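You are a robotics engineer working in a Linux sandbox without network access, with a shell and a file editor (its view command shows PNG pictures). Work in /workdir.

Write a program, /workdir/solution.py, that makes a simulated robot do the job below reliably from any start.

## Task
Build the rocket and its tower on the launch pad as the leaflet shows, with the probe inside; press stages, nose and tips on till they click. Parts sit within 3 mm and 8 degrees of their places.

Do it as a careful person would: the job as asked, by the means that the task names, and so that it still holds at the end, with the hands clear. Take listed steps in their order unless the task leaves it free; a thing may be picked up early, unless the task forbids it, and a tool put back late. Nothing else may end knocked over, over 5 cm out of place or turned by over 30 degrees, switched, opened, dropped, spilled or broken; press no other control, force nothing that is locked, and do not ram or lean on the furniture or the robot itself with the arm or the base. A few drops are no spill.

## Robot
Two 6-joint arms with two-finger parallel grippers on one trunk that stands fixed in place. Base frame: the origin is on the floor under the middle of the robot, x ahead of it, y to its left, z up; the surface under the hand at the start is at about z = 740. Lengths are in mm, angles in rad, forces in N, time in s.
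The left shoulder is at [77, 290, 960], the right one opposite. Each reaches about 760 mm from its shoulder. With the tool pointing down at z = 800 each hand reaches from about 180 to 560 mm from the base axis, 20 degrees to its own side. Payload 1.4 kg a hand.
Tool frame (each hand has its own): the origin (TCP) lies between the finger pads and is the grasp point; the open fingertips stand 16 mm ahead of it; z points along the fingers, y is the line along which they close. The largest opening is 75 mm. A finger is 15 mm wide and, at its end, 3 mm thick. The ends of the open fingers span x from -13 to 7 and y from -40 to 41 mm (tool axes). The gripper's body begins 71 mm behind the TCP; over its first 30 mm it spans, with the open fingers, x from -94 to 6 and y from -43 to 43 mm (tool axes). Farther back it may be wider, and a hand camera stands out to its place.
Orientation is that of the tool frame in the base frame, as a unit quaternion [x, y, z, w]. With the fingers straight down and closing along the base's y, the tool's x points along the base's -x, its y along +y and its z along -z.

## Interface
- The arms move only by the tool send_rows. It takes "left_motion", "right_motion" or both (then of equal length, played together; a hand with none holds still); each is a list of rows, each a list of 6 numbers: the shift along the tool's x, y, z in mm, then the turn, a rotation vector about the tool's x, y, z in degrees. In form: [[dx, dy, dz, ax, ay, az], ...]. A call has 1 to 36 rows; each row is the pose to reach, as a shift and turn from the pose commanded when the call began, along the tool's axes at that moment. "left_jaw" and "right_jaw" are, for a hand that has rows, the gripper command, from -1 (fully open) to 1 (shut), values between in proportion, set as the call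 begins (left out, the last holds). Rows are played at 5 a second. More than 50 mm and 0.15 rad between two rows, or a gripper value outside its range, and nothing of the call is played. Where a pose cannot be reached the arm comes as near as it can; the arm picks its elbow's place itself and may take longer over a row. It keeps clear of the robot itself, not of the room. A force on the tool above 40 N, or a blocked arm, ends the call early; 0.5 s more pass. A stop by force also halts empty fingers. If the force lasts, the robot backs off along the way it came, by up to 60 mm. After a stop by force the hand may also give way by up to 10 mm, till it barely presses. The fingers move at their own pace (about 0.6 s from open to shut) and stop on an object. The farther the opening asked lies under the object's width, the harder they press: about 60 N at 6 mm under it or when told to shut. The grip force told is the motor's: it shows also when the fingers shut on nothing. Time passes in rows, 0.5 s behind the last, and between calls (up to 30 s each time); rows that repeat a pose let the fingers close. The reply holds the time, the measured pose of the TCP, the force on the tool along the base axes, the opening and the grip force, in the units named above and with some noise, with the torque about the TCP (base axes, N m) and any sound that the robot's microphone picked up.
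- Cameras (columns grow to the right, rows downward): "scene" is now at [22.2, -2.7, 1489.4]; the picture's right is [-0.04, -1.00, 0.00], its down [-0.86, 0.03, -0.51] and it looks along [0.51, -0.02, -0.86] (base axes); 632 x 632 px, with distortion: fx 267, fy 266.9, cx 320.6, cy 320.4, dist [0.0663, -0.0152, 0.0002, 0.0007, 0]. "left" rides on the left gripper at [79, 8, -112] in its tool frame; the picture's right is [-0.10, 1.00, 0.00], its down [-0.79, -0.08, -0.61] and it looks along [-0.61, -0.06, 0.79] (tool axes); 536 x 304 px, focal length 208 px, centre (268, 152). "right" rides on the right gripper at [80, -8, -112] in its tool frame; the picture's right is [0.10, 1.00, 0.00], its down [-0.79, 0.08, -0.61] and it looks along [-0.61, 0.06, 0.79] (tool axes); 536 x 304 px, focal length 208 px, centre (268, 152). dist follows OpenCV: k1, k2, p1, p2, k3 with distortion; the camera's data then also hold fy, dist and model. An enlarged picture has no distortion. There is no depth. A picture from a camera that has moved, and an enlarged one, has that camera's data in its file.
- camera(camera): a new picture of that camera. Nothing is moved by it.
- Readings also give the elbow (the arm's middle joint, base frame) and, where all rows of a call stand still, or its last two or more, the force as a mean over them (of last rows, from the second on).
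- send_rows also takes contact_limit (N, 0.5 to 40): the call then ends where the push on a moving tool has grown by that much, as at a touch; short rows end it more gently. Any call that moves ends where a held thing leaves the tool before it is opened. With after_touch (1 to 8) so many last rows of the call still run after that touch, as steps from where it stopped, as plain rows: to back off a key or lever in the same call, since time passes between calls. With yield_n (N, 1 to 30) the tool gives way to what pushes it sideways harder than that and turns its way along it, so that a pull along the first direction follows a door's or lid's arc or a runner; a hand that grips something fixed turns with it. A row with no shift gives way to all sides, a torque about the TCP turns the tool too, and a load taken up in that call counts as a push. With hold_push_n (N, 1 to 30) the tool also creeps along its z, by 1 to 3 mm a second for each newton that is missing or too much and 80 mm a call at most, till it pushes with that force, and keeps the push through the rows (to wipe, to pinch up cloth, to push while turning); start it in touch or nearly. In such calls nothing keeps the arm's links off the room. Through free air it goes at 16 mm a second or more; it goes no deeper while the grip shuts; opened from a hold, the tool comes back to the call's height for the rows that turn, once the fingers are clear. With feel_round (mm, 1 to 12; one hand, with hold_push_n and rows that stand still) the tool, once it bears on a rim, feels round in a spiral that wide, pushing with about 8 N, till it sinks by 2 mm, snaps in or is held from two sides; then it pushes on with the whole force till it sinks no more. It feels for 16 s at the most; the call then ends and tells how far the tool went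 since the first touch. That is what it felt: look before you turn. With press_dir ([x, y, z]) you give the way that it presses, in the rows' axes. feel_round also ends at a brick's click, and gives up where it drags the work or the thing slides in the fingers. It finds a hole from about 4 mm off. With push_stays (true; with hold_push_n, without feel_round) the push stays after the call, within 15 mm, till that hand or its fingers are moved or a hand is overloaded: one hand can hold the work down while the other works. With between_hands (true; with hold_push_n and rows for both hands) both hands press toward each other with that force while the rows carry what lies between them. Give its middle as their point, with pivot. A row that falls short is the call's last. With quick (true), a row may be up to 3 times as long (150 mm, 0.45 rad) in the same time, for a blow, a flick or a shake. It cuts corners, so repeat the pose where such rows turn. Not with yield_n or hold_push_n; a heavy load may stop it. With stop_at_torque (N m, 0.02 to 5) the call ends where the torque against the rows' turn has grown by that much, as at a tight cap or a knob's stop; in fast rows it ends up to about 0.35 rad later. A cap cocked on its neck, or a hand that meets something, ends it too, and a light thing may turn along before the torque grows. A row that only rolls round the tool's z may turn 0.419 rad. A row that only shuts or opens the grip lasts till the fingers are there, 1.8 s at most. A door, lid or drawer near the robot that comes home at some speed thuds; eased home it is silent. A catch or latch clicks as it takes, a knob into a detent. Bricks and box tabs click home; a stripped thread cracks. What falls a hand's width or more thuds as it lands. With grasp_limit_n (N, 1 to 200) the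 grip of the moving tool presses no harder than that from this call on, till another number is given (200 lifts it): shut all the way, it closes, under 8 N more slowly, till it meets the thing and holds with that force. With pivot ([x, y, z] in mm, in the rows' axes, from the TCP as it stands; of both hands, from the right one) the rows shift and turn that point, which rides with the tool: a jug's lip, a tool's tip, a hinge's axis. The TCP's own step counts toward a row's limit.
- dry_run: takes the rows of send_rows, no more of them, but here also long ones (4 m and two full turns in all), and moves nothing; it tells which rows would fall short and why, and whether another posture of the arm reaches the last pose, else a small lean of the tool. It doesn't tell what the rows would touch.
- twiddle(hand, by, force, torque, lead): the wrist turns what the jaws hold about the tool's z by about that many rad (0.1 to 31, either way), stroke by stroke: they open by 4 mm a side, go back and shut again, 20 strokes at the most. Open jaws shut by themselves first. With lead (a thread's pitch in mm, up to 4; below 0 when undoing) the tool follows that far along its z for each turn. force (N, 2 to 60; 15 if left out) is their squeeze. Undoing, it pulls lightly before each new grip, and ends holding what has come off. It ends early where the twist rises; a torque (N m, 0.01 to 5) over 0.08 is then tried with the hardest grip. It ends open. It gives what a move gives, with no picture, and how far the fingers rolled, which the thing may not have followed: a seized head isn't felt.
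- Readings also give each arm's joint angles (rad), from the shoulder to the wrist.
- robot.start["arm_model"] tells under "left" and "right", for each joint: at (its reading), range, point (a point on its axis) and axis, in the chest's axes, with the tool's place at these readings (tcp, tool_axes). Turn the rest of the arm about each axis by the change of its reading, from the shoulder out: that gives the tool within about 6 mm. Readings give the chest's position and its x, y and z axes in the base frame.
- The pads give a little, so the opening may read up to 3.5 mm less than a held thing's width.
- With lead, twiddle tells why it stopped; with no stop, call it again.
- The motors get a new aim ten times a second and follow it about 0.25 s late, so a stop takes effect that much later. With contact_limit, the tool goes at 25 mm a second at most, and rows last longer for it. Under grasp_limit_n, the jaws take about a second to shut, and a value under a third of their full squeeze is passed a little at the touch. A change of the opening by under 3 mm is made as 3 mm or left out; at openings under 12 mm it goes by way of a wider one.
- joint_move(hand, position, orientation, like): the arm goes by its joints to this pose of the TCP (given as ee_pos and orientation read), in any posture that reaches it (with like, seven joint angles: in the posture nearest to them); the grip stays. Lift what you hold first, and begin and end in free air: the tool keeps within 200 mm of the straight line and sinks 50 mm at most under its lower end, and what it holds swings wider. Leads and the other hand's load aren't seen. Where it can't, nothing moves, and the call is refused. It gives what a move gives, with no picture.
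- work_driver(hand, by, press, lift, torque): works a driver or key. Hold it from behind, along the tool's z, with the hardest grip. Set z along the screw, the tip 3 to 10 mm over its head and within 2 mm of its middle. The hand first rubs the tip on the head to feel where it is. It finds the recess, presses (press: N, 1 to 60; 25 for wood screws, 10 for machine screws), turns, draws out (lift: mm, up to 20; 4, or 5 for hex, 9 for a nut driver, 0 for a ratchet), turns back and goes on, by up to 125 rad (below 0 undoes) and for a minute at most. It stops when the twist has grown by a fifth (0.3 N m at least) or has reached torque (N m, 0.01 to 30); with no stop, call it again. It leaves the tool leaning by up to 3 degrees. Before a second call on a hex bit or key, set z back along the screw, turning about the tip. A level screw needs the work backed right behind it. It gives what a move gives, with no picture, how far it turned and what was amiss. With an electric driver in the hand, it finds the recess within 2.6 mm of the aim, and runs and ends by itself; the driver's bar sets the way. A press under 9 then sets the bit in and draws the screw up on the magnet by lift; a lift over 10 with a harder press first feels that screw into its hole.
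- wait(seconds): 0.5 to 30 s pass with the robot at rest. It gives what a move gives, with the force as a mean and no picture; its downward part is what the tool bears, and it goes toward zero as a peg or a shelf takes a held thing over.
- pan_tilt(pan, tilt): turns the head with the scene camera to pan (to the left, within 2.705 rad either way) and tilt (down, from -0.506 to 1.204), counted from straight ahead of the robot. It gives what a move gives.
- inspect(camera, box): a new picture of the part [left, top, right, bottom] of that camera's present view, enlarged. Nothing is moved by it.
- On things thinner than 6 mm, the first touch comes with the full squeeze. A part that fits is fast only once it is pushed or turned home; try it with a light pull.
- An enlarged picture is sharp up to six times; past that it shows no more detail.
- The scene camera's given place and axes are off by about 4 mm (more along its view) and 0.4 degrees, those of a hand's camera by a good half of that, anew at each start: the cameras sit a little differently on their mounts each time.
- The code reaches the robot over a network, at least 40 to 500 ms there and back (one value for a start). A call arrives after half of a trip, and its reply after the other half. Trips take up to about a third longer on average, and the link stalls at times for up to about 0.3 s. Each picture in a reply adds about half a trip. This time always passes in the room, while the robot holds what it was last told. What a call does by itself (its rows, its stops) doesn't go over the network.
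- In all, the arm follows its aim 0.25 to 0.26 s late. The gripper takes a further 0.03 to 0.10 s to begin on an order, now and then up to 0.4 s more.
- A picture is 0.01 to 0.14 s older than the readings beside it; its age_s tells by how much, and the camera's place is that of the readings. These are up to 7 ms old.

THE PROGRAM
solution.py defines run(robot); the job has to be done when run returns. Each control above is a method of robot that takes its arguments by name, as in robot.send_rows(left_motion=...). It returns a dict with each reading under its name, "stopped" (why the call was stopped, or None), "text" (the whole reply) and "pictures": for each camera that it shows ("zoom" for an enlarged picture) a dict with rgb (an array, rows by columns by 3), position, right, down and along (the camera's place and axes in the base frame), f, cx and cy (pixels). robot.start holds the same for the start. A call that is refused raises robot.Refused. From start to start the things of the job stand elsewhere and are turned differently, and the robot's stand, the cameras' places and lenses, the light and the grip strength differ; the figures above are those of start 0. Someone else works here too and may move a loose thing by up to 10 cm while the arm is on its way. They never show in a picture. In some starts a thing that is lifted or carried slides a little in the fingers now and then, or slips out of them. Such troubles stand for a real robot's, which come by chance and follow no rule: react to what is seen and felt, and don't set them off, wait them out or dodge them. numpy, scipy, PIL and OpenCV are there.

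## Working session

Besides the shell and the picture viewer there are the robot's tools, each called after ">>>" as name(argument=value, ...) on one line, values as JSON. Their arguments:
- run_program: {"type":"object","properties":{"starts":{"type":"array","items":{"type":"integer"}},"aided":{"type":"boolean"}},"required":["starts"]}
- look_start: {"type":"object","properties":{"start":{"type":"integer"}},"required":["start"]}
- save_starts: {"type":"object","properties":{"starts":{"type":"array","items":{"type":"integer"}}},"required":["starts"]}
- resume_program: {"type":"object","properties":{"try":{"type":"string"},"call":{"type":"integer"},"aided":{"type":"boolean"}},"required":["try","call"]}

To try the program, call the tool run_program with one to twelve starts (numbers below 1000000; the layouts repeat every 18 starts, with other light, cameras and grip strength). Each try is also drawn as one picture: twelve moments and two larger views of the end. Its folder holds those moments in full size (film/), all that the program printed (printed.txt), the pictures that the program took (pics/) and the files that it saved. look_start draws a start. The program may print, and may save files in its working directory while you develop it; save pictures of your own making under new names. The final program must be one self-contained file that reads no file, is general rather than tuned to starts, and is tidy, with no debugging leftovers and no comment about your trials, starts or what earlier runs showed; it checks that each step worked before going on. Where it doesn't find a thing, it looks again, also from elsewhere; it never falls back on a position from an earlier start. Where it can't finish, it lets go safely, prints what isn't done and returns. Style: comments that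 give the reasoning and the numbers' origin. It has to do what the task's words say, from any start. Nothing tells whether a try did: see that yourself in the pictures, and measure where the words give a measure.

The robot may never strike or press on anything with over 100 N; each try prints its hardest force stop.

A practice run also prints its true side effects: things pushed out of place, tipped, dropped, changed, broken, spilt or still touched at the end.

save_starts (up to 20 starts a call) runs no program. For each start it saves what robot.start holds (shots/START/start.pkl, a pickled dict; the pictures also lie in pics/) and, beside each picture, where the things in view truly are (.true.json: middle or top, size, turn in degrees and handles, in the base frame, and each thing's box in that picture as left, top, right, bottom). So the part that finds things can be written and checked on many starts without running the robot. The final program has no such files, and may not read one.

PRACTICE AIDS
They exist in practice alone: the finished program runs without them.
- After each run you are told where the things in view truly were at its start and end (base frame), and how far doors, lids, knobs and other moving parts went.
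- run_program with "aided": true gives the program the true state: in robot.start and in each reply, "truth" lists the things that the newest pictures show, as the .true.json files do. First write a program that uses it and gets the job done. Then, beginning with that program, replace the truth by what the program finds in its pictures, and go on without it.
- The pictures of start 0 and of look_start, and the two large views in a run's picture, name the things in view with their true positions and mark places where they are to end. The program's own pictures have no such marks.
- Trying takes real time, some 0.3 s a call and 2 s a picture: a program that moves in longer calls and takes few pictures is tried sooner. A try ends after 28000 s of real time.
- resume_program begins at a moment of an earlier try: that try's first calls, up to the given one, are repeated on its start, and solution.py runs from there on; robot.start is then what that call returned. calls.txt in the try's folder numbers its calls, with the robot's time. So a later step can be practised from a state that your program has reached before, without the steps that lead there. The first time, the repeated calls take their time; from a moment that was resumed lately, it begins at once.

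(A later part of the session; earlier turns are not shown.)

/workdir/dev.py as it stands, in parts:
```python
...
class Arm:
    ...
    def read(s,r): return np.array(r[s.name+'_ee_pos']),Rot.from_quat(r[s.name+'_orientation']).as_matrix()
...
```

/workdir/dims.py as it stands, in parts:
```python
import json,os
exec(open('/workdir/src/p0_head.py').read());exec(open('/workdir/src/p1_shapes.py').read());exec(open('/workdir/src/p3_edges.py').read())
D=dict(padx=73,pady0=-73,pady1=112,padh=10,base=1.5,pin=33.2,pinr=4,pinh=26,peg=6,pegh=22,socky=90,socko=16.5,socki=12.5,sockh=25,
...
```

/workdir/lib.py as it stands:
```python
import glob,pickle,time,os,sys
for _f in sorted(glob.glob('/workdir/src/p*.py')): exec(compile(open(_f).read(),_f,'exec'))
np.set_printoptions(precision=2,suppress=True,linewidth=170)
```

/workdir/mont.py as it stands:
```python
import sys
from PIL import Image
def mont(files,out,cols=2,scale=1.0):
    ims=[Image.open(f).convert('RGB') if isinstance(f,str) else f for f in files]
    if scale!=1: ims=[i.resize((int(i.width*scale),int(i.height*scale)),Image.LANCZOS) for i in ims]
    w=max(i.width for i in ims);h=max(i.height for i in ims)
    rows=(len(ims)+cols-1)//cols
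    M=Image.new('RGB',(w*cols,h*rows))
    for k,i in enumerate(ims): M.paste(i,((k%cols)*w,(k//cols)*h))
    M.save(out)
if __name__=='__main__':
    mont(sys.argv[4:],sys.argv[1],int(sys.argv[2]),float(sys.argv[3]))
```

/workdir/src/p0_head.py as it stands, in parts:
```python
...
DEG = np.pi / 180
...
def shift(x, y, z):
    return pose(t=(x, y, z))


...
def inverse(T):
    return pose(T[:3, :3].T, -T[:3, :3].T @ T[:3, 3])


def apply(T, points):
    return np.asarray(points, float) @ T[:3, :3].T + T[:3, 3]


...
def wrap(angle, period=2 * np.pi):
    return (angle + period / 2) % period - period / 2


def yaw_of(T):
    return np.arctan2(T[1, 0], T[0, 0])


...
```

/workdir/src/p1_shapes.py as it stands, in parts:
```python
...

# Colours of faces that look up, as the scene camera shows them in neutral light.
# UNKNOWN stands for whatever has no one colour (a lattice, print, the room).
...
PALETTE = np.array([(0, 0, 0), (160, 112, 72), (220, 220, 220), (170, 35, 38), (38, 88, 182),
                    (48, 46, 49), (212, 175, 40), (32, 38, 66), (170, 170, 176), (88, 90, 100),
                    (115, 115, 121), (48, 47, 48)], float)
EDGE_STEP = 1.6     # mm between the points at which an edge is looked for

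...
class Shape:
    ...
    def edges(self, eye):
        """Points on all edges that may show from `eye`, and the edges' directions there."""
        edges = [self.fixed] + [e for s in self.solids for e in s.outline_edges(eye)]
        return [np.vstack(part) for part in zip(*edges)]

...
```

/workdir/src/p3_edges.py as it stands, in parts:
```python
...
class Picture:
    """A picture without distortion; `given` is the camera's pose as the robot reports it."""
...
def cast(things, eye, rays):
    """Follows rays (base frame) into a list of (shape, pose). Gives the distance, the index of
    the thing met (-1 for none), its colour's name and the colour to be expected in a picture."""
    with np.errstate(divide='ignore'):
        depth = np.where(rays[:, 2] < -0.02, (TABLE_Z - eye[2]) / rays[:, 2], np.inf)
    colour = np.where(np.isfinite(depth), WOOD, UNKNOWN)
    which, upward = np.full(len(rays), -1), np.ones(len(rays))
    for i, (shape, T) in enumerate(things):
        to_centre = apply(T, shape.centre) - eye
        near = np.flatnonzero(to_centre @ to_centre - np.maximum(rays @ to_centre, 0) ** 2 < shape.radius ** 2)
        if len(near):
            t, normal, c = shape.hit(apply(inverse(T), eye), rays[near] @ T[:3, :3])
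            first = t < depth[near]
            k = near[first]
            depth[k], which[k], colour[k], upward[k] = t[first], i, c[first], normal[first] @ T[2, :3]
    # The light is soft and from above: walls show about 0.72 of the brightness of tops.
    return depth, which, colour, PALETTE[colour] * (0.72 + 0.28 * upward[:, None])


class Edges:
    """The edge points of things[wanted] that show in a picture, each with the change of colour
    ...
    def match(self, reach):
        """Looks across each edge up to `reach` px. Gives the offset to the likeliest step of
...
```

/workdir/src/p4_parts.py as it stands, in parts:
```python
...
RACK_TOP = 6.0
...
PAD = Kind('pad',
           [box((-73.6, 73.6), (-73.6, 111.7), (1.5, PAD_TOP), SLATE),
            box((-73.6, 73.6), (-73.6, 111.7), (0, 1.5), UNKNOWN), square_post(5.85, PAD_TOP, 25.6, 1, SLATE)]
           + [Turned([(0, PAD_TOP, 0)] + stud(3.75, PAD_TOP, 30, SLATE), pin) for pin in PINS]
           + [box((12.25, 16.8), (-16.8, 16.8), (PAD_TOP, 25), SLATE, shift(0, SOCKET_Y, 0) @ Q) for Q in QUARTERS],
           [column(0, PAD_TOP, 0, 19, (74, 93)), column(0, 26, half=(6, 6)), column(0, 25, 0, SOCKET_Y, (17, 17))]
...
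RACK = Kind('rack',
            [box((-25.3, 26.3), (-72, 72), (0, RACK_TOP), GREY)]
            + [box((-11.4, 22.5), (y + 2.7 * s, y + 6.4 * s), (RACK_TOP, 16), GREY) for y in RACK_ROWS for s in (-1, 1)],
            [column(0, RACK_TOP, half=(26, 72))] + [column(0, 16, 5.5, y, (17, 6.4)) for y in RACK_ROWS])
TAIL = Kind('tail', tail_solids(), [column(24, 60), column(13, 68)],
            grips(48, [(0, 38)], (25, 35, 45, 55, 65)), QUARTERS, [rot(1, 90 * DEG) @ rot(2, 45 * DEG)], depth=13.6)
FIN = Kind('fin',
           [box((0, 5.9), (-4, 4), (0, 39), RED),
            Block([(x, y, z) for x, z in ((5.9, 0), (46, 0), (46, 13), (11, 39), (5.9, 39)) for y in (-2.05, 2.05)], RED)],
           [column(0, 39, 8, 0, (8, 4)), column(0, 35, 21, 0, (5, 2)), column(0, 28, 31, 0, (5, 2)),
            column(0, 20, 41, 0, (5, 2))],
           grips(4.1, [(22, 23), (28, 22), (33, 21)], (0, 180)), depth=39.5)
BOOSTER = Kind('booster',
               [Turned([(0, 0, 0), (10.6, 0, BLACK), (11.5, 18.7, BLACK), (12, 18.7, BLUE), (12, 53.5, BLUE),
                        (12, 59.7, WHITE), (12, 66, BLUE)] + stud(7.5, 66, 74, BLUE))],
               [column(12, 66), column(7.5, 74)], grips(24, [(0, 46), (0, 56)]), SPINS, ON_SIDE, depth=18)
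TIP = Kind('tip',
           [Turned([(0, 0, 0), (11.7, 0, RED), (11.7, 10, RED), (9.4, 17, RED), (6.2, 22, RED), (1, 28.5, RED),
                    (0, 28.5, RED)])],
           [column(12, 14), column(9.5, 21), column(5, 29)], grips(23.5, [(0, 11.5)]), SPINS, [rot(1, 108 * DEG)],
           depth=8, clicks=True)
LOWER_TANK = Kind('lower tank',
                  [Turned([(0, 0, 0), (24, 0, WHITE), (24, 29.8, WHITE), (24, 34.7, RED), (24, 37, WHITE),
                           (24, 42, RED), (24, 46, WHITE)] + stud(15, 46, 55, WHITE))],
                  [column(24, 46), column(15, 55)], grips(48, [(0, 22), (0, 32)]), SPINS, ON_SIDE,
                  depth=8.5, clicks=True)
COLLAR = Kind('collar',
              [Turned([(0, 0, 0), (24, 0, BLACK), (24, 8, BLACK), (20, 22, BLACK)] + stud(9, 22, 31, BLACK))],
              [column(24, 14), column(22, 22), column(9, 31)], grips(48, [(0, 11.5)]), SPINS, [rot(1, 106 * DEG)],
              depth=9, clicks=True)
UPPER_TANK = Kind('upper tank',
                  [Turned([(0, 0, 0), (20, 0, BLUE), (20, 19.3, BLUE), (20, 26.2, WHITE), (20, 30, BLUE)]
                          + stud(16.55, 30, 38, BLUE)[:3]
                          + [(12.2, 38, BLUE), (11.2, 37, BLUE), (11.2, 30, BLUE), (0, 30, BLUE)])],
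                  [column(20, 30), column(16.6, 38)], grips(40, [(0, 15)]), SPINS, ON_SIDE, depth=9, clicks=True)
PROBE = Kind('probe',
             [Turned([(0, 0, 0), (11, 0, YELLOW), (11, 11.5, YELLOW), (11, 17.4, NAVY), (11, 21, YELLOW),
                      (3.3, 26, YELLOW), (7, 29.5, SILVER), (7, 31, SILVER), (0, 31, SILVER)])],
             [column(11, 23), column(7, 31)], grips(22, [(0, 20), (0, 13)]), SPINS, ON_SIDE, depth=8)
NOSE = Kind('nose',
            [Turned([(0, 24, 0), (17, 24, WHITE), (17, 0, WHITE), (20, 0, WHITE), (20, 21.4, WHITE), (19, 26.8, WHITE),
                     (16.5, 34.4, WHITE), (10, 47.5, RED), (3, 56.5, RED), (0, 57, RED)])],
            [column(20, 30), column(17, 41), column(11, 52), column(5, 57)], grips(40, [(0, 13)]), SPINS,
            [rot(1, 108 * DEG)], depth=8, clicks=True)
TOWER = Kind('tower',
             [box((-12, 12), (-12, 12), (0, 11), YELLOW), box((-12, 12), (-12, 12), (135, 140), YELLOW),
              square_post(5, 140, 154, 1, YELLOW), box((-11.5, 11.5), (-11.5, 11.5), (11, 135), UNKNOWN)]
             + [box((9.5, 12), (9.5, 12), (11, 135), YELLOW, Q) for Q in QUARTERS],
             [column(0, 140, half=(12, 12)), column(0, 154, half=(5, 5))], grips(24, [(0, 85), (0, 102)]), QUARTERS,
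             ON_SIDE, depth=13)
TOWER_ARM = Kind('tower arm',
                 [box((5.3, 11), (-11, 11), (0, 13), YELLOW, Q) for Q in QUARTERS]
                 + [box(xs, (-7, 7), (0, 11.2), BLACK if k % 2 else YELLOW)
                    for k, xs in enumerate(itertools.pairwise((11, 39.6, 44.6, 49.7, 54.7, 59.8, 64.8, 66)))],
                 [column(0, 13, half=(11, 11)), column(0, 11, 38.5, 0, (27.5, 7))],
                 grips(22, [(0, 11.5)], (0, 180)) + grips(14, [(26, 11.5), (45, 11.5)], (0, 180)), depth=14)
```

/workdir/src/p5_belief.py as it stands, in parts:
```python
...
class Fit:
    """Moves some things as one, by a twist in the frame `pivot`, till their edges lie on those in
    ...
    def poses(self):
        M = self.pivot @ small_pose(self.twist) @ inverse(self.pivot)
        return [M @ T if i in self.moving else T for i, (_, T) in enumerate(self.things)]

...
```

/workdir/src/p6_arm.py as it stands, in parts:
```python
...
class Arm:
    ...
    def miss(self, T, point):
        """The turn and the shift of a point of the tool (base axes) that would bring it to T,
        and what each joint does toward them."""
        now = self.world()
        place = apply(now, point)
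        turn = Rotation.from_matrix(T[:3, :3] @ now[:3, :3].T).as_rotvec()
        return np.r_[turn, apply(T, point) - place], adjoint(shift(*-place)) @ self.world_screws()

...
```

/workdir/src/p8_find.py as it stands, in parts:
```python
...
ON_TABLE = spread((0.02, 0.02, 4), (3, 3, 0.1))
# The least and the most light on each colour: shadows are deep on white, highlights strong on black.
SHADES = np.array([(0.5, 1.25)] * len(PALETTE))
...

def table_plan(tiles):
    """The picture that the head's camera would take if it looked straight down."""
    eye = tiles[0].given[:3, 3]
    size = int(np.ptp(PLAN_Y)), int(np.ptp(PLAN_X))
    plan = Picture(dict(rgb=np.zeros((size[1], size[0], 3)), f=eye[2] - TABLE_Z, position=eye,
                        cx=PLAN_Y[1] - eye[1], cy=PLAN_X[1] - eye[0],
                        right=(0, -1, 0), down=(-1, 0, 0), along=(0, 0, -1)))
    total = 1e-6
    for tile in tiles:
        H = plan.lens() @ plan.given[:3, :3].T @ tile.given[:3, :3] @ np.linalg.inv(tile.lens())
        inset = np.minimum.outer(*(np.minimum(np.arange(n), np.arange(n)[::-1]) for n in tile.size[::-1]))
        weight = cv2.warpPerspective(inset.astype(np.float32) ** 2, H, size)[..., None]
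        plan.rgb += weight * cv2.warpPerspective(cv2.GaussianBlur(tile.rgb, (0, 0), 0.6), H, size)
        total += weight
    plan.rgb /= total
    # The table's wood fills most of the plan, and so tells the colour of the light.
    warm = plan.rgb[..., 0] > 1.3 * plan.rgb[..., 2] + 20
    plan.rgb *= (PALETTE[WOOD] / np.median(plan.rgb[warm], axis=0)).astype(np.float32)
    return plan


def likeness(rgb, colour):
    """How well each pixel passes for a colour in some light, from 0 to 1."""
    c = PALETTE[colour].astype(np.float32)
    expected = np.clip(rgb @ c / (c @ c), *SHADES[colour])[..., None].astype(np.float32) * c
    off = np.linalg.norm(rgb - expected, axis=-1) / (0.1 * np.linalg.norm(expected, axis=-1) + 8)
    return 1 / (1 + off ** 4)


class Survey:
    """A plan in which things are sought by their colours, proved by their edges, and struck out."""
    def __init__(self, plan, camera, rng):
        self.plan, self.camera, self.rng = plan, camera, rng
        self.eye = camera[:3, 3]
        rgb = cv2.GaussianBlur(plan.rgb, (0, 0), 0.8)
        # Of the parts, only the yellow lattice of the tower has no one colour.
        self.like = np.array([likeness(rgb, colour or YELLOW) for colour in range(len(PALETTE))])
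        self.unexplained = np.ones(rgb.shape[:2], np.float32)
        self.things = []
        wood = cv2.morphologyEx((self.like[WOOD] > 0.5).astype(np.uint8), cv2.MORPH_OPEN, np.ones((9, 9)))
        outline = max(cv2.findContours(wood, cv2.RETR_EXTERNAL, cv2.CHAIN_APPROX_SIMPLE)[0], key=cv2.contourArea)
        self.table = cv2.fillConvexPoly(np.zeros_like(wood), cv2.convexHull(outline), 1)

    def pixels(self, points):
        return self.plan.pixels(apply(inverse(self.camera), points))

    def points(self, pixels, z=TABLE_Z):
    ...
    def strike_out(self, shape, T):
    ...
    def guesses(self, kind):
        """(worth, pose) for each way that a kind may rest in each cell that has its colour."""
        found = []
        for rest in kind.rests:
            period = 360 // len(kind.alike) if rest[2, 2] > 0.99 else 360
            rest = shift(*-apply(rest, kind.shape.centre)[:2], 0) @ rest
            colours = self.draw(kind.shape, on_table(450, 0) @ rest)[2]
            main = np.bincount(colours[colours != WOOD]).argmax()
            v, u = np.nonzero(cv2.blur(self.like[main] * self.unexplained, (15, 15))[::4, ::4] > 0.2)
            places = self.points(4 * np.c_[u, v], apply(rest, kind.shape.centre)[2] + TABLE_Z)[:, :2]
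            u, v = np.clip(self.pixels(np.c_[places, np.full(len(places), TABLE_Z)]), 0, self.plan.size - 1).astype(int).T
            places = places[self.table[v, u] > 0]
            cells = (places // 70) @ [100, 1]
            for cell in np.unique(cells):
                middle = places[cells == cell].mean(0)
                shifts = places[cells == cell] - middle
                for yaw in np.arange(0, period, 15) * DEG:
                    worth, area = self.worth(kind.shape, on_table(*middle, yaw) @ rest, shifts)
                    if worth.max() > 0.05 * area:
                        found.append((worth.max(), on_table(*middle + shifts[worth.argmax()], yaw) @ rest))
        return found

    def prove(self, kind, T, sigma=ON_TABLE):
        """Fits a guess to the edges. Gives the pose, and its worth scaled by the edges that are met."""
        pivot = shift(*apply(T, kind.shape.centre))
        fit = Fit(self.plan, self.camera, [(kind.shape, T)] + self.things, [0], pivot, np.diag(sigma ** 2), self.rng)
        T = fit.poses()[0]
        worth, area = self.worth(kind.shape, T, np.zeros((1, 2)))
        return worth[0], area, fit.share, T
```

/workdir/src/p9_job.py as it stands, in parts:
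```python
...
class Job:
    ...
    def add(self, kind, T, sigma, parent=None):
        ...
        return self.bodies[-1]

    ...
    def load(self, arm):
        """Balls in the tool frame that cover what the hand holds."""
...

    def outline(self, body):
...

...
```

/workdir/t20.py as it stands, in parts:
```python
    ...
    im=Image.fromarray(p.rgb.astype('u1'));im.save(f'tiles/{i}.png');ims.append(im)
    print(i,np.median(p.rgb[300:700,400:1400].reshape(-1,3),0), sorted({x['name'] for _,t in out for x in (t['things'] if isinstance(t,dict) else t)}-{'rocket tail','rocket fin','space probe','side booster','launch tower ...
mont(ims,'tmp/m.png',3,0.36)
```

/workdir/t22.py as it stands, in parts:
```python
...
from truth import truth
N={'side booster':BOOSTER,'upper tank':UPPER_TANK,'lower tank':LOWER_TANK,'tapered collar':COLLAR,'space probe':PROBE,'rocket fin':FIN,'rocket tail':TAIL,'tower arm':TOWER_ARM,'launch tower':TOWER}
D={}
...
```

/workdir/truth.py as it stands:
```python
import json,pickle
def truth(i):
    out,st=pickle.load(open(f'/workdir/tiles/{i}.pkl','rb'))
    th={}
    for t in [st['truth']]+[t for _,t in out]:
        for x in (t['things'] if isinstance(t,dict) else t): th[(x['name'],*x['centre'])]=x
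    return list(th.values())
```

```bash
cd /workdir && python3 - <<'EOF'
import re
s=open('src/p1_shapes.py').read()
a=s.index('# Colours of faces that look up');b=s.index('EDGE_STEP =')
s=s[:a]+'''# Colours as the scene camera shows them in neutral light: on walls, which the wood tints, and on tops.
# UNKNOWN stands for whatever has no one colour (a lattice, print, the room).
(UNKNOWN, WOOD, WHITE, RED, BLUE, BLACK, YELLOW, NAVY, SILVER, SLATE, GREY, RUBBER) = range(12)
WALLS = np.array([(0, 0, 0), (108, 77, 52), (159, 149, 143), (118, 36, 32), (41, 65, 121), (39, 32, 29),
                  (145, 111, 23), (40, 35, 44), (145, 144, 146), (64, 63, 68), (82, 80, 83), (35, 34, 35)], np.float32)
TOPS = np.array([(0, 0, 0), (154, 113, 77), (220, 219, 218), (169, 44, 46), (51, 94, 180), (56, 55, 56),
                 (220, 183, 46), (36, 40, 66), (171, 170, 173), (92, 93, 101), (118, 118, 123), (48, 47, 48)], np.float32)
'''+s[b:]
open('src/p1_shapes.py','w').write(s)
s=open('src/p3_edges.py').read()
s=s.replace('''    # The light is soft and from above: walls show about 0.72 of the brightness of tops.
    return depth, which, colour, PALETTE[colour] * (0.72 + 0.28 * upward[:, None])
''','''    return depth, which, colour, WALLS[colour] + (TOPS - WALLS)[colour] * upward[:, None]
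''')
open('src/p3_edges.py','w').write(s)
s=open('src/p8_find.py').read()
a=s.index('# The least and the most light');b=s.index('def table_plan')
s=s[:a].rstrip('\n')+'\n\n\n'+s[b:]
s=s.replace("(PALETTE[WOOD] / np.median(plan.rgb[warm], axis=0)).astype(np.float32)","TOPS[WOOD] / np.median(plan.rgb[warm], axis=0)")
a=s.index('    c = PALETTE[colour].astype');b=s.index('    off = np.linalg.norm(rgb - expected')
s=s[:a]+'''    dark = 0.7 * WALLS[colour]
    span = 1.25 * TOPS[colour] - dark
    expected = dark + np.clip((rgb - dark) @ span / (span @ span), 0, 1)[..., None] * span
'''+s[b:]
s=s.replace("range(len(PALETTE))","range(len(TOPS))")
s=s.replace('''        self.table = cv2.fillConvexPoly(np.zeros_like(wood), cv2.convexHull(outline), 1)
''','''        self.table = cv2.fillConvexPoly(np.zeros_like(wood), cv2.convexHull(outline), 1)
        # Where parts may stand: among the wood, with the notches closed that they make in its outline.
        wood = cv2.morphologyEx(cv2.fillPoly(np.zeros_like(wood), [outline], 1), cv2.MORPH_CLOSE, np.ones((75, 75)))
        self.ground = cv2.dilate(wood, np.ones((21, 21)))
''').replace("places = places[self.table[v, u] > 0]","places = places[self.ground[v, u] > 0]")
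a=s.index('    def prove(')
s=s[:a]+'''    def prove(self, kind, T, sigma=ON_TABLE):
        """Fits a guess to the edges. Gives its pose and its merit: its worth, scaled down by the edges not met."""
        pivot = shift(*apply(T, kind.shape.centre))
        fit = Fit(self.plan, self.camera, [(kind.shape, T)] + self.things, [0], pivot, np.diag(sigma ** 2), self.rng)
        T = fit.poses()[0]
        worth, area = self.worth(kind.shape, T, np.zeros((1, 2)))
        self.last = worth[0] / area, fit.share  # dev
        return (worth[0] * fit.share if fit.share > 0.35 and worth[0] > 0.15 * area else 0), T

    def raised(self, kind, T):
        """A fin that shows on the rack stands on it: higher, and so nearer to the camera."""
        centre = apply(T, kind.shape.centre)
        for shape, under in self.things:
            if kind is FIN and shape is RACK.shape and (np.abs(apply(inverse(under), centre)[:2]) < (26, 72)).all():
                return shift(*(self.eye - centre) * RACK_TOP / (self.eye - centre)[2]) @ T
        return T

    def candidates(self, kind, count):
        """(merit, pose) at the likeliest few places, for the best of the guesses at each."""
        guesses = sorted(self.guesses(kind), key=lambda guess: -guess[0])
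        found = []
        while guesses and len(found) < count + 3:
            centres = np.array([apply(T, kind.shape.centre) for _, T in guesses])
            here = np.linalg.norm(centres - centres[0], axis=1) < 25
            tries = [T for (worth, T), near in zip(guesses, here) if near and worth > 0.7 * guesses[0][0]]
            tries = [T for T in tries if T[2, 2] > 0.99][:5] + [T for T in tries if T[2, 2] <= 0.99][:3]
            # From above, a lying cone can look like a standing one; most parts stand.
            proved = [self.prove(kind, self.raised(kind, T)) for T in tries]
            found.append(max(((merit * (1 if T[2, 2] > 0.99 else 0.7), T) for merit, T in proved), key=lambda c: c[0]))
            guesses = [guess for guess, near in zip(guesses, here) if not near]
        return found

    def find(self, wanted):
        """Finds things of the kinds in the list `wanted`. Gives a list of (kind, pose)."""
        wanted, found = list(wanted), []
        for kinds in ({PAD}, {RACK}, set(wanted), set(wanted)):
            options = [(merit, kind, T) for kind in dict.fromkeys(wanted) if kind in kinds
                       for merit, T in self.candidates(kind, wanted.count(kind)) if merit > 0]
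            while options:
                options.sort(key=lambda option: option[0])
                merit, kind, T = options.pop()
                # What was struck out meanwhile may have taken its colours, or hidden its edges.
                fresh, T = self.prove(kind, T, 0.3 * ON_TABLE) if kind in wanted else (0, T)
                if fresh > 0.7 * merit:
                    self.notes.append(self.last)  # dev
                    self.strike_out(kind.shape, T)
                    wanted.remove(kind)
                    found.append((kind, T))
                elif fresh > 0:
                    options.append((fresh, kind, T))
        return found
'''
s=s.replace("        self.things = []\n","        self.things = []\n        self.notes = []  # dev\n")
open('src/p8_find.py','w').write(s)
EOF
cat > t21.py <<'EOF'
from lib import *
from PIL import Image
from truth import truth
N={'side booster':BOOSTER,'upper tank':UPPER_TANK,'lower tank':LOWER_TANK,'tapered collar':COLLAR,'space probe':PROBE,'rocket fin':FIN,'rocket tail':TAIL,'tower arm':TOWER_ARM,'launch tower':TOWER,'nose cone':NOSE}
ALL=[PAD,RACK,TOWER,TAIL,LOWER_TANK,NOSE,UPPER_TANK,COLLAR,TOWER_ARM,PROBE]+4*[BOOSTER,TIP,FIN]
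for i in map(int,sys.argv[1:]):
    out,st=pickle.load(open(f'tiles/{i}.pkl','rb'))
    t=time.time()
    p=table_plan([Picture(t) for t,_ in out]);S=Survey(p,p.given,np.random.default_rng(0))
    F=S.find(ALL);miss=list(ALL)
    for k,T in F: miss.remove(k)
    tr=[x for x in truth(i) if x['name'] in N];D=[];bad=[]
    for (k,T),n in zip(F,S.notes):
        c=apply(T,k.shape.centre);xs=[x for x in tr if N[x['name']] is k];s=''
        if xs:
            x=min(xs,key=lambda x:np.linalg.norm(x['centre']-c));d=c-x['centre']
            if np.linalg.norm(d)>24: s+=' FAR'+str(d.round())
            else: D.append(d)
            if not k.round:
                e=wrap(yaw_of(T)/DEG-x['yaw'],360/len(k.alike))
                if abs(e)>4: s+=' yaw%.0f'%e
        if k is PAD: s+=' %s %.1f'%(T[:2,3].round(),yaw_of(T)/DEG)
        if k is RACK and abs(yaw_of(T))>1: s+=' flip'
        if (T[2,2]<.99)!=(k is NOSE): s+=' REST'
        if s or n[0]<.35 or n[1]<.5: bad.append('%s%s q%.2f/%.2f'%(k.name,s,*n))
    print(i,'%.0fs'%(time.time()-t),'missing',[k.name for k in miss],np.std(D,0)[:2].round(1),'|','; '.join(bad),flush=True)
    pickle.dump([(k.name,T) for k,T in F],open(f'tiles/found{i}.pkl','wb'))
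EOF
(OMP_NUM_THREADS=1 python3 t21.py 0 1 2 3 4 5 6 7 8 > tmp/a.txt 2>&1 & OMP_NUM_THREADS=1 python3 t21.py 9 10 11 12 13 14 15 16 17 > tmp/b.txt 2>&1; wait); cat tmp/a.txt tmp/b.txt
```

```text
0 18s missing ['probe'] [2.9 1.6] | pad [510. -73.] -0.4 q0.95/0.56; tower q0.93/0.43; collar FAR[405. 398.   6.] REST q0.74/0.64; fin q0.30/0.64; fin q0.35/0.56
1 20s missing ['probe'] [2.3 1.8] | pad [462. -79.] 0.1 q0.92/0.57; collar FAR[328. 260.   1.] q0.72/0.38; fin q0.32/0.76; fin yaw179 q0.20/0.36
2 20s missing ['probe', 'fin'] [1.8 1.8] | pad [544. -25.] -0.1 q0.98/0.40; tower yaw-10 q0.93/0.40; collar FAR[  384. -1013.     6.] REST q0.66/0.41; fin q0.43/0.45
3 18s missing ['probe'] [1.9 2.6] | pad [513. -72.] 0.0 q0.76/0.54; rack flip q0.42/0.63; tower yaw-4 q0.80/0.52; collar FAR[521. 375.   6.] REST q0.70/0.66; fin yaw-4 q0.36/0.36; fin q0.41/0.37; fin q0.37/0.43
4 25s missing ['pad', 'rack', 'tail', 'lower tank', 'nose', 'upper tank', 'probe', 'fin', 'fin', 'booster', 'tip', 'fin', 'booster', 'tip', 'fin'] [2.3 0.4] | collar FAR[466. 169.   1.] q0.70/0.41
5 16s missing ['collar', 'probe'] [2.  1.5] | pad [ 558. -120.] 0.1 q0.93/0.58; tower FAR[ 62.   7. -65.] yaw-38 REST q0.74/0.44; tip REST q0.76/0.71; fin q0.47/0.46
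6 19s missing ['nose', 'probe'] [0.6 0.5] | pad [516.  36.] -0.0 q0.92/0.52; rack q0.25/0.49; tower yaw-4 q0.46/0.40; fin q0.34/0.71; fin q0.33/0.73
7 24s missing ['pad', 'rack', 'tail', 'lower tank', 'upper tank', 'probe', 'fin', 'fin', 'tip', 'fin', 'booster', 'tip', 'fin'] [2.6 1.4] | 
8 20s missing ['nose', 'probe'] [1.  0.5] | pad [463. -72.] 0.1 q0.96/0.55; tower q0.80/0.46; collar FAR[291. 187.   6.] REST q0.68/0.44; fin q0.33/0.63; fin q0.45/0.49; fin q0.42/0.49
9 18s missing ['nose', 'probe'] [1.9 0.7] | pad [556.  25.] -0.4 q0.93/0.58; tower yaw-6 q0.86/0.59; fin q0.48/0.49; fin q0.24/0.50; fin q0.27/0.36
10 20s missing ['probe', 'fin'] [0.7 0.8] | pad [512.  24.] 0.1 q0.88/0.56; rack flip q0.37/0.46; fin q0.34/0.76; fin q0.22/0.80; fin q0.18/0.74
11 22s missing ['rack', 'probe', 'fin', 'fin', 'fin', 'fin'] [2.  3.5] | pad [567. -24.] -0.7 q0.88/0.38; tower yaw5 q0.70/0.52; collar FAR[ 320. -814.    6.] REST q0.66/0.49
12 20s missing ['probe', 'fin'] [1.7 2.4] | pad [514. -17.] 0.0 q0.92/0.56; tower yaw4 q0.96/0.49; collar FAR[342. 435.   6.] REST q0.69/0.50; fin q0.47/0.47; fin q0.42/0.44
13 15s missing ['probe', 'tip', 'tip'] [1.1 1.4] | pad [565.  29.] -0.1 q0.89/0.55; tower yaw-21 q0.44/0.37; fin q0.54/0.48; fin q0.41/0.47
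14 17s missing ['rack', 'nose', 'probe', 'fin', 'fin', 'booster', 'fin', 'booster', 'fin'] [1.4 2.1] | pad [508.  32.] -0.1 q0.77/0.47; tower yaw4 q0.95/0.53
15 18s missing ['probe', 'fin'] [3.1 1.8] | pad [557. -19.] -0.8 q0.94/0.56
16 20s missing ['nose', 'probe', 'fin'] [3.1 3.3] | pad [463. -80.] 0.2 q0.90/0.50; tower q0.88/0.44; collar FAR[219. 407.   1.] q0.70/0.44; fin q0.32/0.65; fin q0.20/0.70; fin q0.21/0.51
17 16s missing ['nose', 'probe', 'booster', 'tip'] [2.7 0.9] | pad [567.  31.] -0.1 q0.89/0.53; tower yaw8 q0.83/0.49
```

```bash
cd /workdir && cat > t23.py <<'EOF'
from lib import *
from PIL import Image
from truth import truth
from mont import mont
N={'side booster':BOOSTER,'upper tank':UPPER_TANK,'lower tank':LOWER_TANK,'tapered collar':COLLAR,'space probe':PROBE,'rocket fin':FIN,'rocket tail':TAIL,'tower arm':TOWER_ARM,'launch tower':TOWER,'nose cone':NOSE}
ims=[]
def crop(S,k,T,half=45,z=5):
    p=S.plan;c=S.pixels(apply(T,k.shape.centre)).round().astype(int)
    im=cv2.resize(cv2.getRectSubPix(p.rgb,(2*half+1,2*half+1),tuple(map(float,c))).clip(0,255).astype('u1'),None,fx=z,fy=z,interpolation=cv2.INTER_CUBIC)
    E=Edges(p,S.camera,[(k.shape,T)]+S.things,[0]);off,st=E.match(2)
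    for q,o,t in zip(E.pixel,off,st): cv2.circle(im,tuple(((q-c+half+.5)*z).astype(int).tolist()),2,(0,255,0) if t>.2 and abs(o)<1.3 else (255,0,255),-1)
    return Image.fromarray(im)
if __name__=='__main__':
  for a in sys.argv[1:]:
    i,name=a.split(':');i=int(i)
    out,st=pickle.load(open(f'tiles/{i}.pkl','rb'))
    p=table_plan([Picture(t) for t,_ in out]);S=Survey(p,p.given,np.random.default_rng(0))
    x=[x for x in truth(i) if x['name'].endswith(name)][0];k=N[x['name']]
    g=sorted([(w,T) for w,T in S.guesses(k) if np.linalg.norm(apply(T,k.shape.centre)-x['centre'])<25],key=lambda x:-x[0])[:5]
    R=[]
    for w,T in g:
        m,T2=S.prove(k,T);R.append((S.last[1],T2));print(a,round(w),round(T[2,2],1),round(m),np.array(S.last))
    if R: ims.append(crop(S,k,max(R,key=lambda r:r[0])[1],*((90,2) if k is TOWER else (45,4))))
  mont(ims,'tmp/m.png',4,1)
EOF
python3 t23.py 0:probe 0:collar 6:cone 9:cone 17:cone 0:cone 5:tower 2:tower
```

```text
0:collar 1716 -0.3 1365 [0.8  0.78]
0:collar 1669 1.0 1741 [0.81 0.98]
0:collar 1645 -0.3 1365 [0.76 0.81]
0:collar 1645 -0.3 1173 [0.76 0.7 ]
0:collar 1582 -0.3 991 [0.79 0.63]
6:cone 1336 -0.3 1104 [0.59 0.78]
6:cone 1086 -0.3 922 [0.55 0.71]
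6:cone 994 -0.3 1022 [0.58 0.77]
6:cone 962 -0.3 0 [0.39 0.32]
6:cone 881 -0.3 0 [0.45 0.22]
9:cone 1252 -0.3 762 [0.51 0.65]
9:cone 1028 -0.3 395 [0.42 0.41]
9:cone 895 -0.3 528 [0.46 0.5 ]
9:cone 782 -0.3 0 [0.31 0.22]
9:cone 670 -0.3 0 [0.34 0.18]
17:cone 1182 -0.3 918 [0.55 0.69]
17:cone 1145 -0.3 581 [0.51 0.49]
17:cone 874 -0.3 300 [0.33 0.36]
17:cone 810 -0.3 283 [0.31 0.4 ]
17:cone 625 -0.3 0 [0.24 0.22]
0:cone 2271 -0.3 1305 [0.89 0.55]
0:cone 2146 -0.3 1358 [0.85 0.59]
0:cone 1615 -0.3 566 [0.57 0.36]
0:cone 1441 -0.3 0 [0.58 0.28]
0:cone 1427 -0.3 0 [0.59 0.28]
5:tower 4341 1.0 0 [0.8  0.24]
5:tower 4183 1.0 0 [0.82 0.28]
5:tower 4035 1.0 0 [0.82 0.32]
5:tower 3908 1.0 0 [0.69 0.17]
5:tower 3891 1.0 0 [0.73 0.28]
2:tower 5306 1.0 1898 [0.92 0.38]
2:tower 5101 1.0 0 [0.9  0.28]
2:tower 4977 1.0 2890 [0.96 0.55]
2:tower 4232 1.0 1461 [0.82 0.36]
2:tower 3051 1.0 0 [0.7  0.16]
```

View /workdir/tmp/m.png

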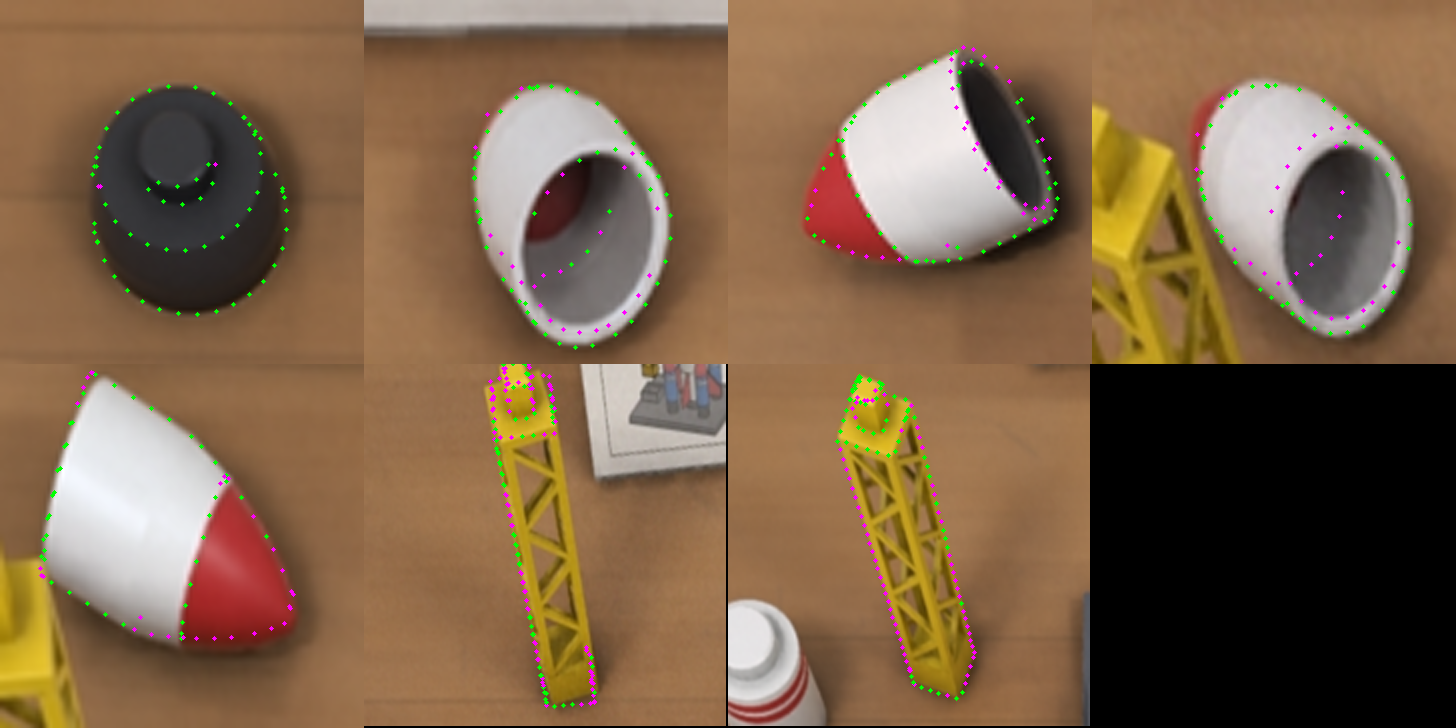

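```bash
cd /workdir && cat dims.py | head -50; python3 -c "
from truth import truth
seen=set()
for i in range(18):
    for x in truth(i):
        if x['name']=='nose cone': print(i,x['centre'],x['size'],x['yaw'],x['tilt'],x['foot_top_z'])
        elif x['name'] not in seen: seen.add(x['name']);print({k:v for k,v in x.items() if k!='box'})
"
```

```text
import json,os
exec(open('/workdir/src/p0_head.py').read());exec(open('/workdir/src/p1_shapes.py').read());exec(open('/workdir/src/p3_edges.py').read())
D=dict(padx=73,pady0=-73,pady1=112,padh=10,base=1.5,pin=33.2,pinr=4,pinh=26,peg=6,pegh=22,socky=90,socko=16.5,socki=12.5,sockh=25,
 nozr0=20,nozr1=16,nozh=12,tailh=60,stud=13,slot0=13.4,slot1=20.6,slotw=4.4,gap=2.5,slotz=20,
 lth=47,b0=30,b1=35.5,b2=37,b3=42.5,lstud=13,
 colh0=10,colr=20,colh=23,cstud=8,
 uth=30,ub0=21,ub1=26,ustud=16.5,cup=11.6,cupz=30,
 prh=21,pb0=11,pb1=16.5,prc=26,prn=3,prd=7,prz=29.5,
 bor0=11,bor1=10.5,bnz=12,bb0=53,bb1=59,bh=66,bstud=7,
 tr0=12,tz0=10,tr1=10.2,tz1=16.5,tr2=6.5,tz2=22,th=28,
 nz0=20,nr1=18.5,nz1=26,nr2=15,nz2=36,nr3=9,nz3=47,nr4=3,nz4=55,
 barx=7,fin1=14,finz=9,fint=2,finh=39.5,
 rx0=-25,rx1=25,ry=72,rh=6,railx0=-10,railx1=22,raili=2.4,railo=5.4,railh=14,
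 tb=12,tt0=136,tt1=144,tp=5,tpost=3,
 ah=11,ab=7,abh=10,ahole=5.4,as0=41,asw=4,asp=9)
if os.path.exists('/workdir/dims.json'): D.update(json.load(open('/workdir/dims.json')))
def stud(r,z0,z1,c,b=1.0): return [(r,z0,c),(r,z1-b,c),(r-b,z1,c),(0,z1,c)]
def build(name,D):
    d=type('d',(),D)
    if name=='pad':
        S=[box((-d.padx,d.padx),(d.pady0,d.pady1),(d.base,d.padh),SLATE),box((-d.padx,d.padx),(d.pady0,d.pady1),(0,d.base),UNKNOWN),square_post(d.peg,d.padh,d.pegh,1,SLATE)]
        S+=[Turned([(0,d.padh,0)]+stud(d.pinr,d.padh,d.pinh,SLATE),apply(Q,[d.pin,d.pin,0])) for Q in QUARTERS]
        S+=[box((d.socki,d.socko),(-d.socko,d.socko),(d.padh,d.sockh),SLATE,shift(0,d.socky,0)@Q) for Q in QUARTERS]
    if name=='tail':
        S=[Turned([(0,0,0),(d.nozr0,0,BLACK),(d.nozr1,d.nozh,BLACK),(24,d.nozh,WHITE),(24,d.slotz,WHITE),(d.stud,d.slotz,WHITE)]+stud(d.stud,d.tailh,68,WHITE)[1:])]
        for Q in QUARTERS:
            a=np.linspace(np.arcsin(d.slotw/24),np.pi/2-np.arcsin(d.slotw/24),12)
            S.append(prism(list(24*np.c_[np.cos(a),np.sin(a)])+[(d.slot0,d.slotw),(d.slotw,d.slot0)],(d.slotz,d.tailh),WHITE,Q))
            for s in (-1,1): S.append(prism([(d.slot1,s*d.gap),(np.sqrt(576-d.gap**2),s*d.gap),(np.sqrt(576-d.slotw**2),s*d.slotw),(d.slot1,s*d.slotw)],(d.slotz,d.tailh-1.5),WHITE,Q))
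        S.append(prism([apply(Q,[d.slot0,s*d.slotw,0])[:2] for Q in QUARTERS for s in(-1,1)],(d.slotz,d.tailh),WHITE))
    if name=='lower':
        S=[Turned([(0,0,0),(24,0,WHITE),(24,d.b0,WHITE),(24,d.b1,RED),(24,d.b2,WHITE),(24,d.b3,RED),(24,d.lth,WHITE)]+stud(d.lstud,d.lth,55,WHITE))]
    if name=='collar':
        S=[Turned([(0,0,0),(24,0,BLACK),(24,d.colh0,BLACK),(d.colr,d.colh,BLACK)]+stud(d.cstud,d.colh,31,BLACK))]
    if name=='upper':
        S=[Turned([(0,0,0),(20,0,BLUE),(20,d.ub0,BLUE),(20,d.ub1,WHITE),(20,d.uth,BLUE)]+stud(d.ustud,d.uth,38,BLUE)[:3]+[(d.cup+1,38,BLUE),(d.cup,37,BLUE),(d.cup,d.cupz,BLUE),(0,d.cupz,BLUE)])]
    if name=='probe':
        S=[Turned([(0,0,0),(11,0,YELLOW),(11,d.pb0,YELLOW),(11,d.pb1,NAVY),(11,d.prh,YELLOW),(d.prn,d.prc,YELLOW),(d.prd,d.prz,SILVER),(d.prd,31,SILVER),(0,31,SILVER)])]
    if name=='booster':
        S=[Turned([(0,0,0),(d.bor0,0,BLACK),(d.bor1,d.bnz,BLACK),(12,d.bnz,BLUE),(12,d.bb0,BLUE),(12,d.bb1,WHITE),(12,d.bh,BLUE)]+stud(d.bstud,d.bh,74,BLUE))]
    if name=='tip':
        S=[Turned([(0,0,0),(d.tr0,0,RED),(d.tr0,d.tz0,RED),(d.tr1,d.tz1,RED),(d.tr2,d.tz2,RED),(1,d.th,RED),(0,d.th,RED)])]
    if name=='nose':
        S=[Turned([(0,15,0),(17,15,WHITE),(17,0,WHITE),(20,0,WHITE),(20,d.nz0,WHITE),(d.nr1,d.nz1,WHITE),(d.nr2,d.nz2,WHITE),(d.nr3,d.nz3,RED),(d.nr4,d.nz4,RED),(0.5,57,RED),(0,57,RED)])]
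    if name=='fin':
        S=[box((0,d.barx),(-4,4),(0,d.finh),RED),Block([(x,y,z) for x,z in[(d.barx,0),(46,0),(46,d.finz),(d.fin1,d.finh),(d.barx,d.finh)] for y in(-d.fint,d.fint)],RED)]
    if name=='rack':
        S=[box((d.rx0,d.rx1),(-d.ry,d.ry),(0,d.rh),GREY)]+[box((d.railx0,d.railx1),(y+s*d.raili,y+s*d.railo),(d.rh,d.railh),GREY) for y in(-54,-18,18,54) for s in(-1,1)]
    if name=='tower':
        S=[box((-12,12),(-12,12),(0,d.tb),YELLOW),box((-12,12),(-12,12),(d.tt0,d.tt1),YELLOW),square_post(d.tp,d.tt1,154,1,YELLOW),box((-11.5,11.5),(-11.5,11.5),(d.tb,d.tt0),UNKNOWN)]+[box((12-d.tpost,12),(12-d.tpost,12),(d.tb,d.tt0),YELLOW,Q) for Q in QUARTERS]
{'name': 'rocket tail', 'centre': [321.0, 264.0, 774.0], 'size': [48.0, 48.0, 68.0], 'yaw': -50.0, 'tilt': 0, 'foot_top_z': [740.0, 808.0]}
{'name': 'rocket fin', 'centre': [381.0, 17.0, 766.0], 'size': [46.0, 8.0, 40.0], 'yaw': -15.0, 'tilt': 0, 'foot_top_z': [746.0, 785.0]}
{'name': 'space probe', 'centre': [571.0, 192.0, 755.0], 'size': [22.0, 22.0, 31.0], 'yaw': 36.0, 'tilt': 0, 'foot_top_z': [740.0, 771.0]}
{'name': 'side booster', 'centre': [638.0, -51.0, 777.0], 'size': [24.0, 24.0, 74.0], 'yaw': 109.0, 'tilt': 0, 'foot_top_z': [740.0, 814.0]}
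{'name': 'launch tower', 'centre': [558.0, 149.0, 817.0], 'size': [24.0, 24.0, 154.0], 'yaw': -85.0, 'tilt': 0, 'foot_top_z': [740.0, 894.0]}
{'name': 'tower arm', 'centre': [683.0, 4.0, 746.0], 'size': [77.0, 22.0, 13.0], 'yaw': 11.0, 'tilt': 0, 'foot_top_z': [740.0, 753.0]}
{'name': 'lower tank', 'centre': [483.0, 416.0, 767.0], 'size': [48.0, 48.0, 55.0], 'yaw': 57.0, 'tilt': 0, 'foot_top_z': [740.0, 795.0]}
{'name': 'tapered collar', 'centre': [440.0, 100.0, 755.0], 'size': [48.0, 48.0, 31.0], 'yaw': -103.0, 'tilt': 0, 'foot_top_z': [740.0, 771.0]}
{'name': 'upper tank', 'centre': [342.0, 87.0, 759.0], 'size': [40.0, 40.0, 38.0], 'yaw': -152.0, 'tilt': 0, 'foot_top_z': [740.0, 778.0]}
0 [682.0, 130.0, 758.0] [40.0, 40.0, 57.0] -60.0 104 [726.0, 789.0]
1 [579.0, -71.0, 758.0] [40.0, 40.0, 57.0] -125.0 104 [728.0, 788.0]
2 [629.0, 362.0, 758.0] [40.0, 40.0, 57.0] -114.0 105 [729.0, 787.0]
3 [507.0, 156.0, 758.0] [40.0, 40.0, 57.0] -142.0 114 [728.0, 788.0]
4 [295.0, -11.0, 758.0] [40.0, 40.0, 57.0] -58.0 104 [727.0, 788.0]
5 [398.0, 223.0, 758.0] [40.0, 40.0, 57.0] -156.0 114 [723.0, 792.0]
6 [668.0, -1.0, 758.0] [40.0, 40.0, 57.0] -21.0 114 [723.0, 793.0]
7 [535.0, -54.0, 758.0] [40.0, 40.0, 57.0] 98.0 104 [731.0, 784.0]
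8 [539.0, 125.0, 758.0] [40.0, 40.0, 57.0] 131.0 114 [726.0, 790.0]
9 [391.0, 250.0, 758.0] [40.0, 40.0, 57.0] 163.0 104 [726.0, 790.0]
10 [530.0, 407.0, 758.0] [40.0, 40.0, 57.0] -121.0 110 [727.0, 789.0]
11 [651.0, 301.0, 758.0] [40.0, 40.0, 57.0] -35.0 104 [731.0, 784.0]
12 [560.0, 381.0, 758.0] [40.0, 40.0, 57.0] -117.0 114 [726.0, 790.0]
13 [690.0, 340.0, 758.0] [40.0, 40.0, 57.0] 83.0 114 [721.0, 795.0]
14 [431.0, 470.0, 758.0] [40.0, 40.0, 57.0] 42.0 105 [729.0, 787.0]
15 [421.0, 239.0, 758.0] [40.0, 40.0, 57.0] -170.0 114 [725.0, 790.0]
16 [395.0, 237.0, 758.0] [40.0, 40.0, 57.0] 82.0 104 [728.0, 788.0]
17 [687.0, 202.0, 758.0] [40.0, 40.0, 57.0] 16.0 105 [729.0, 787.0]
```

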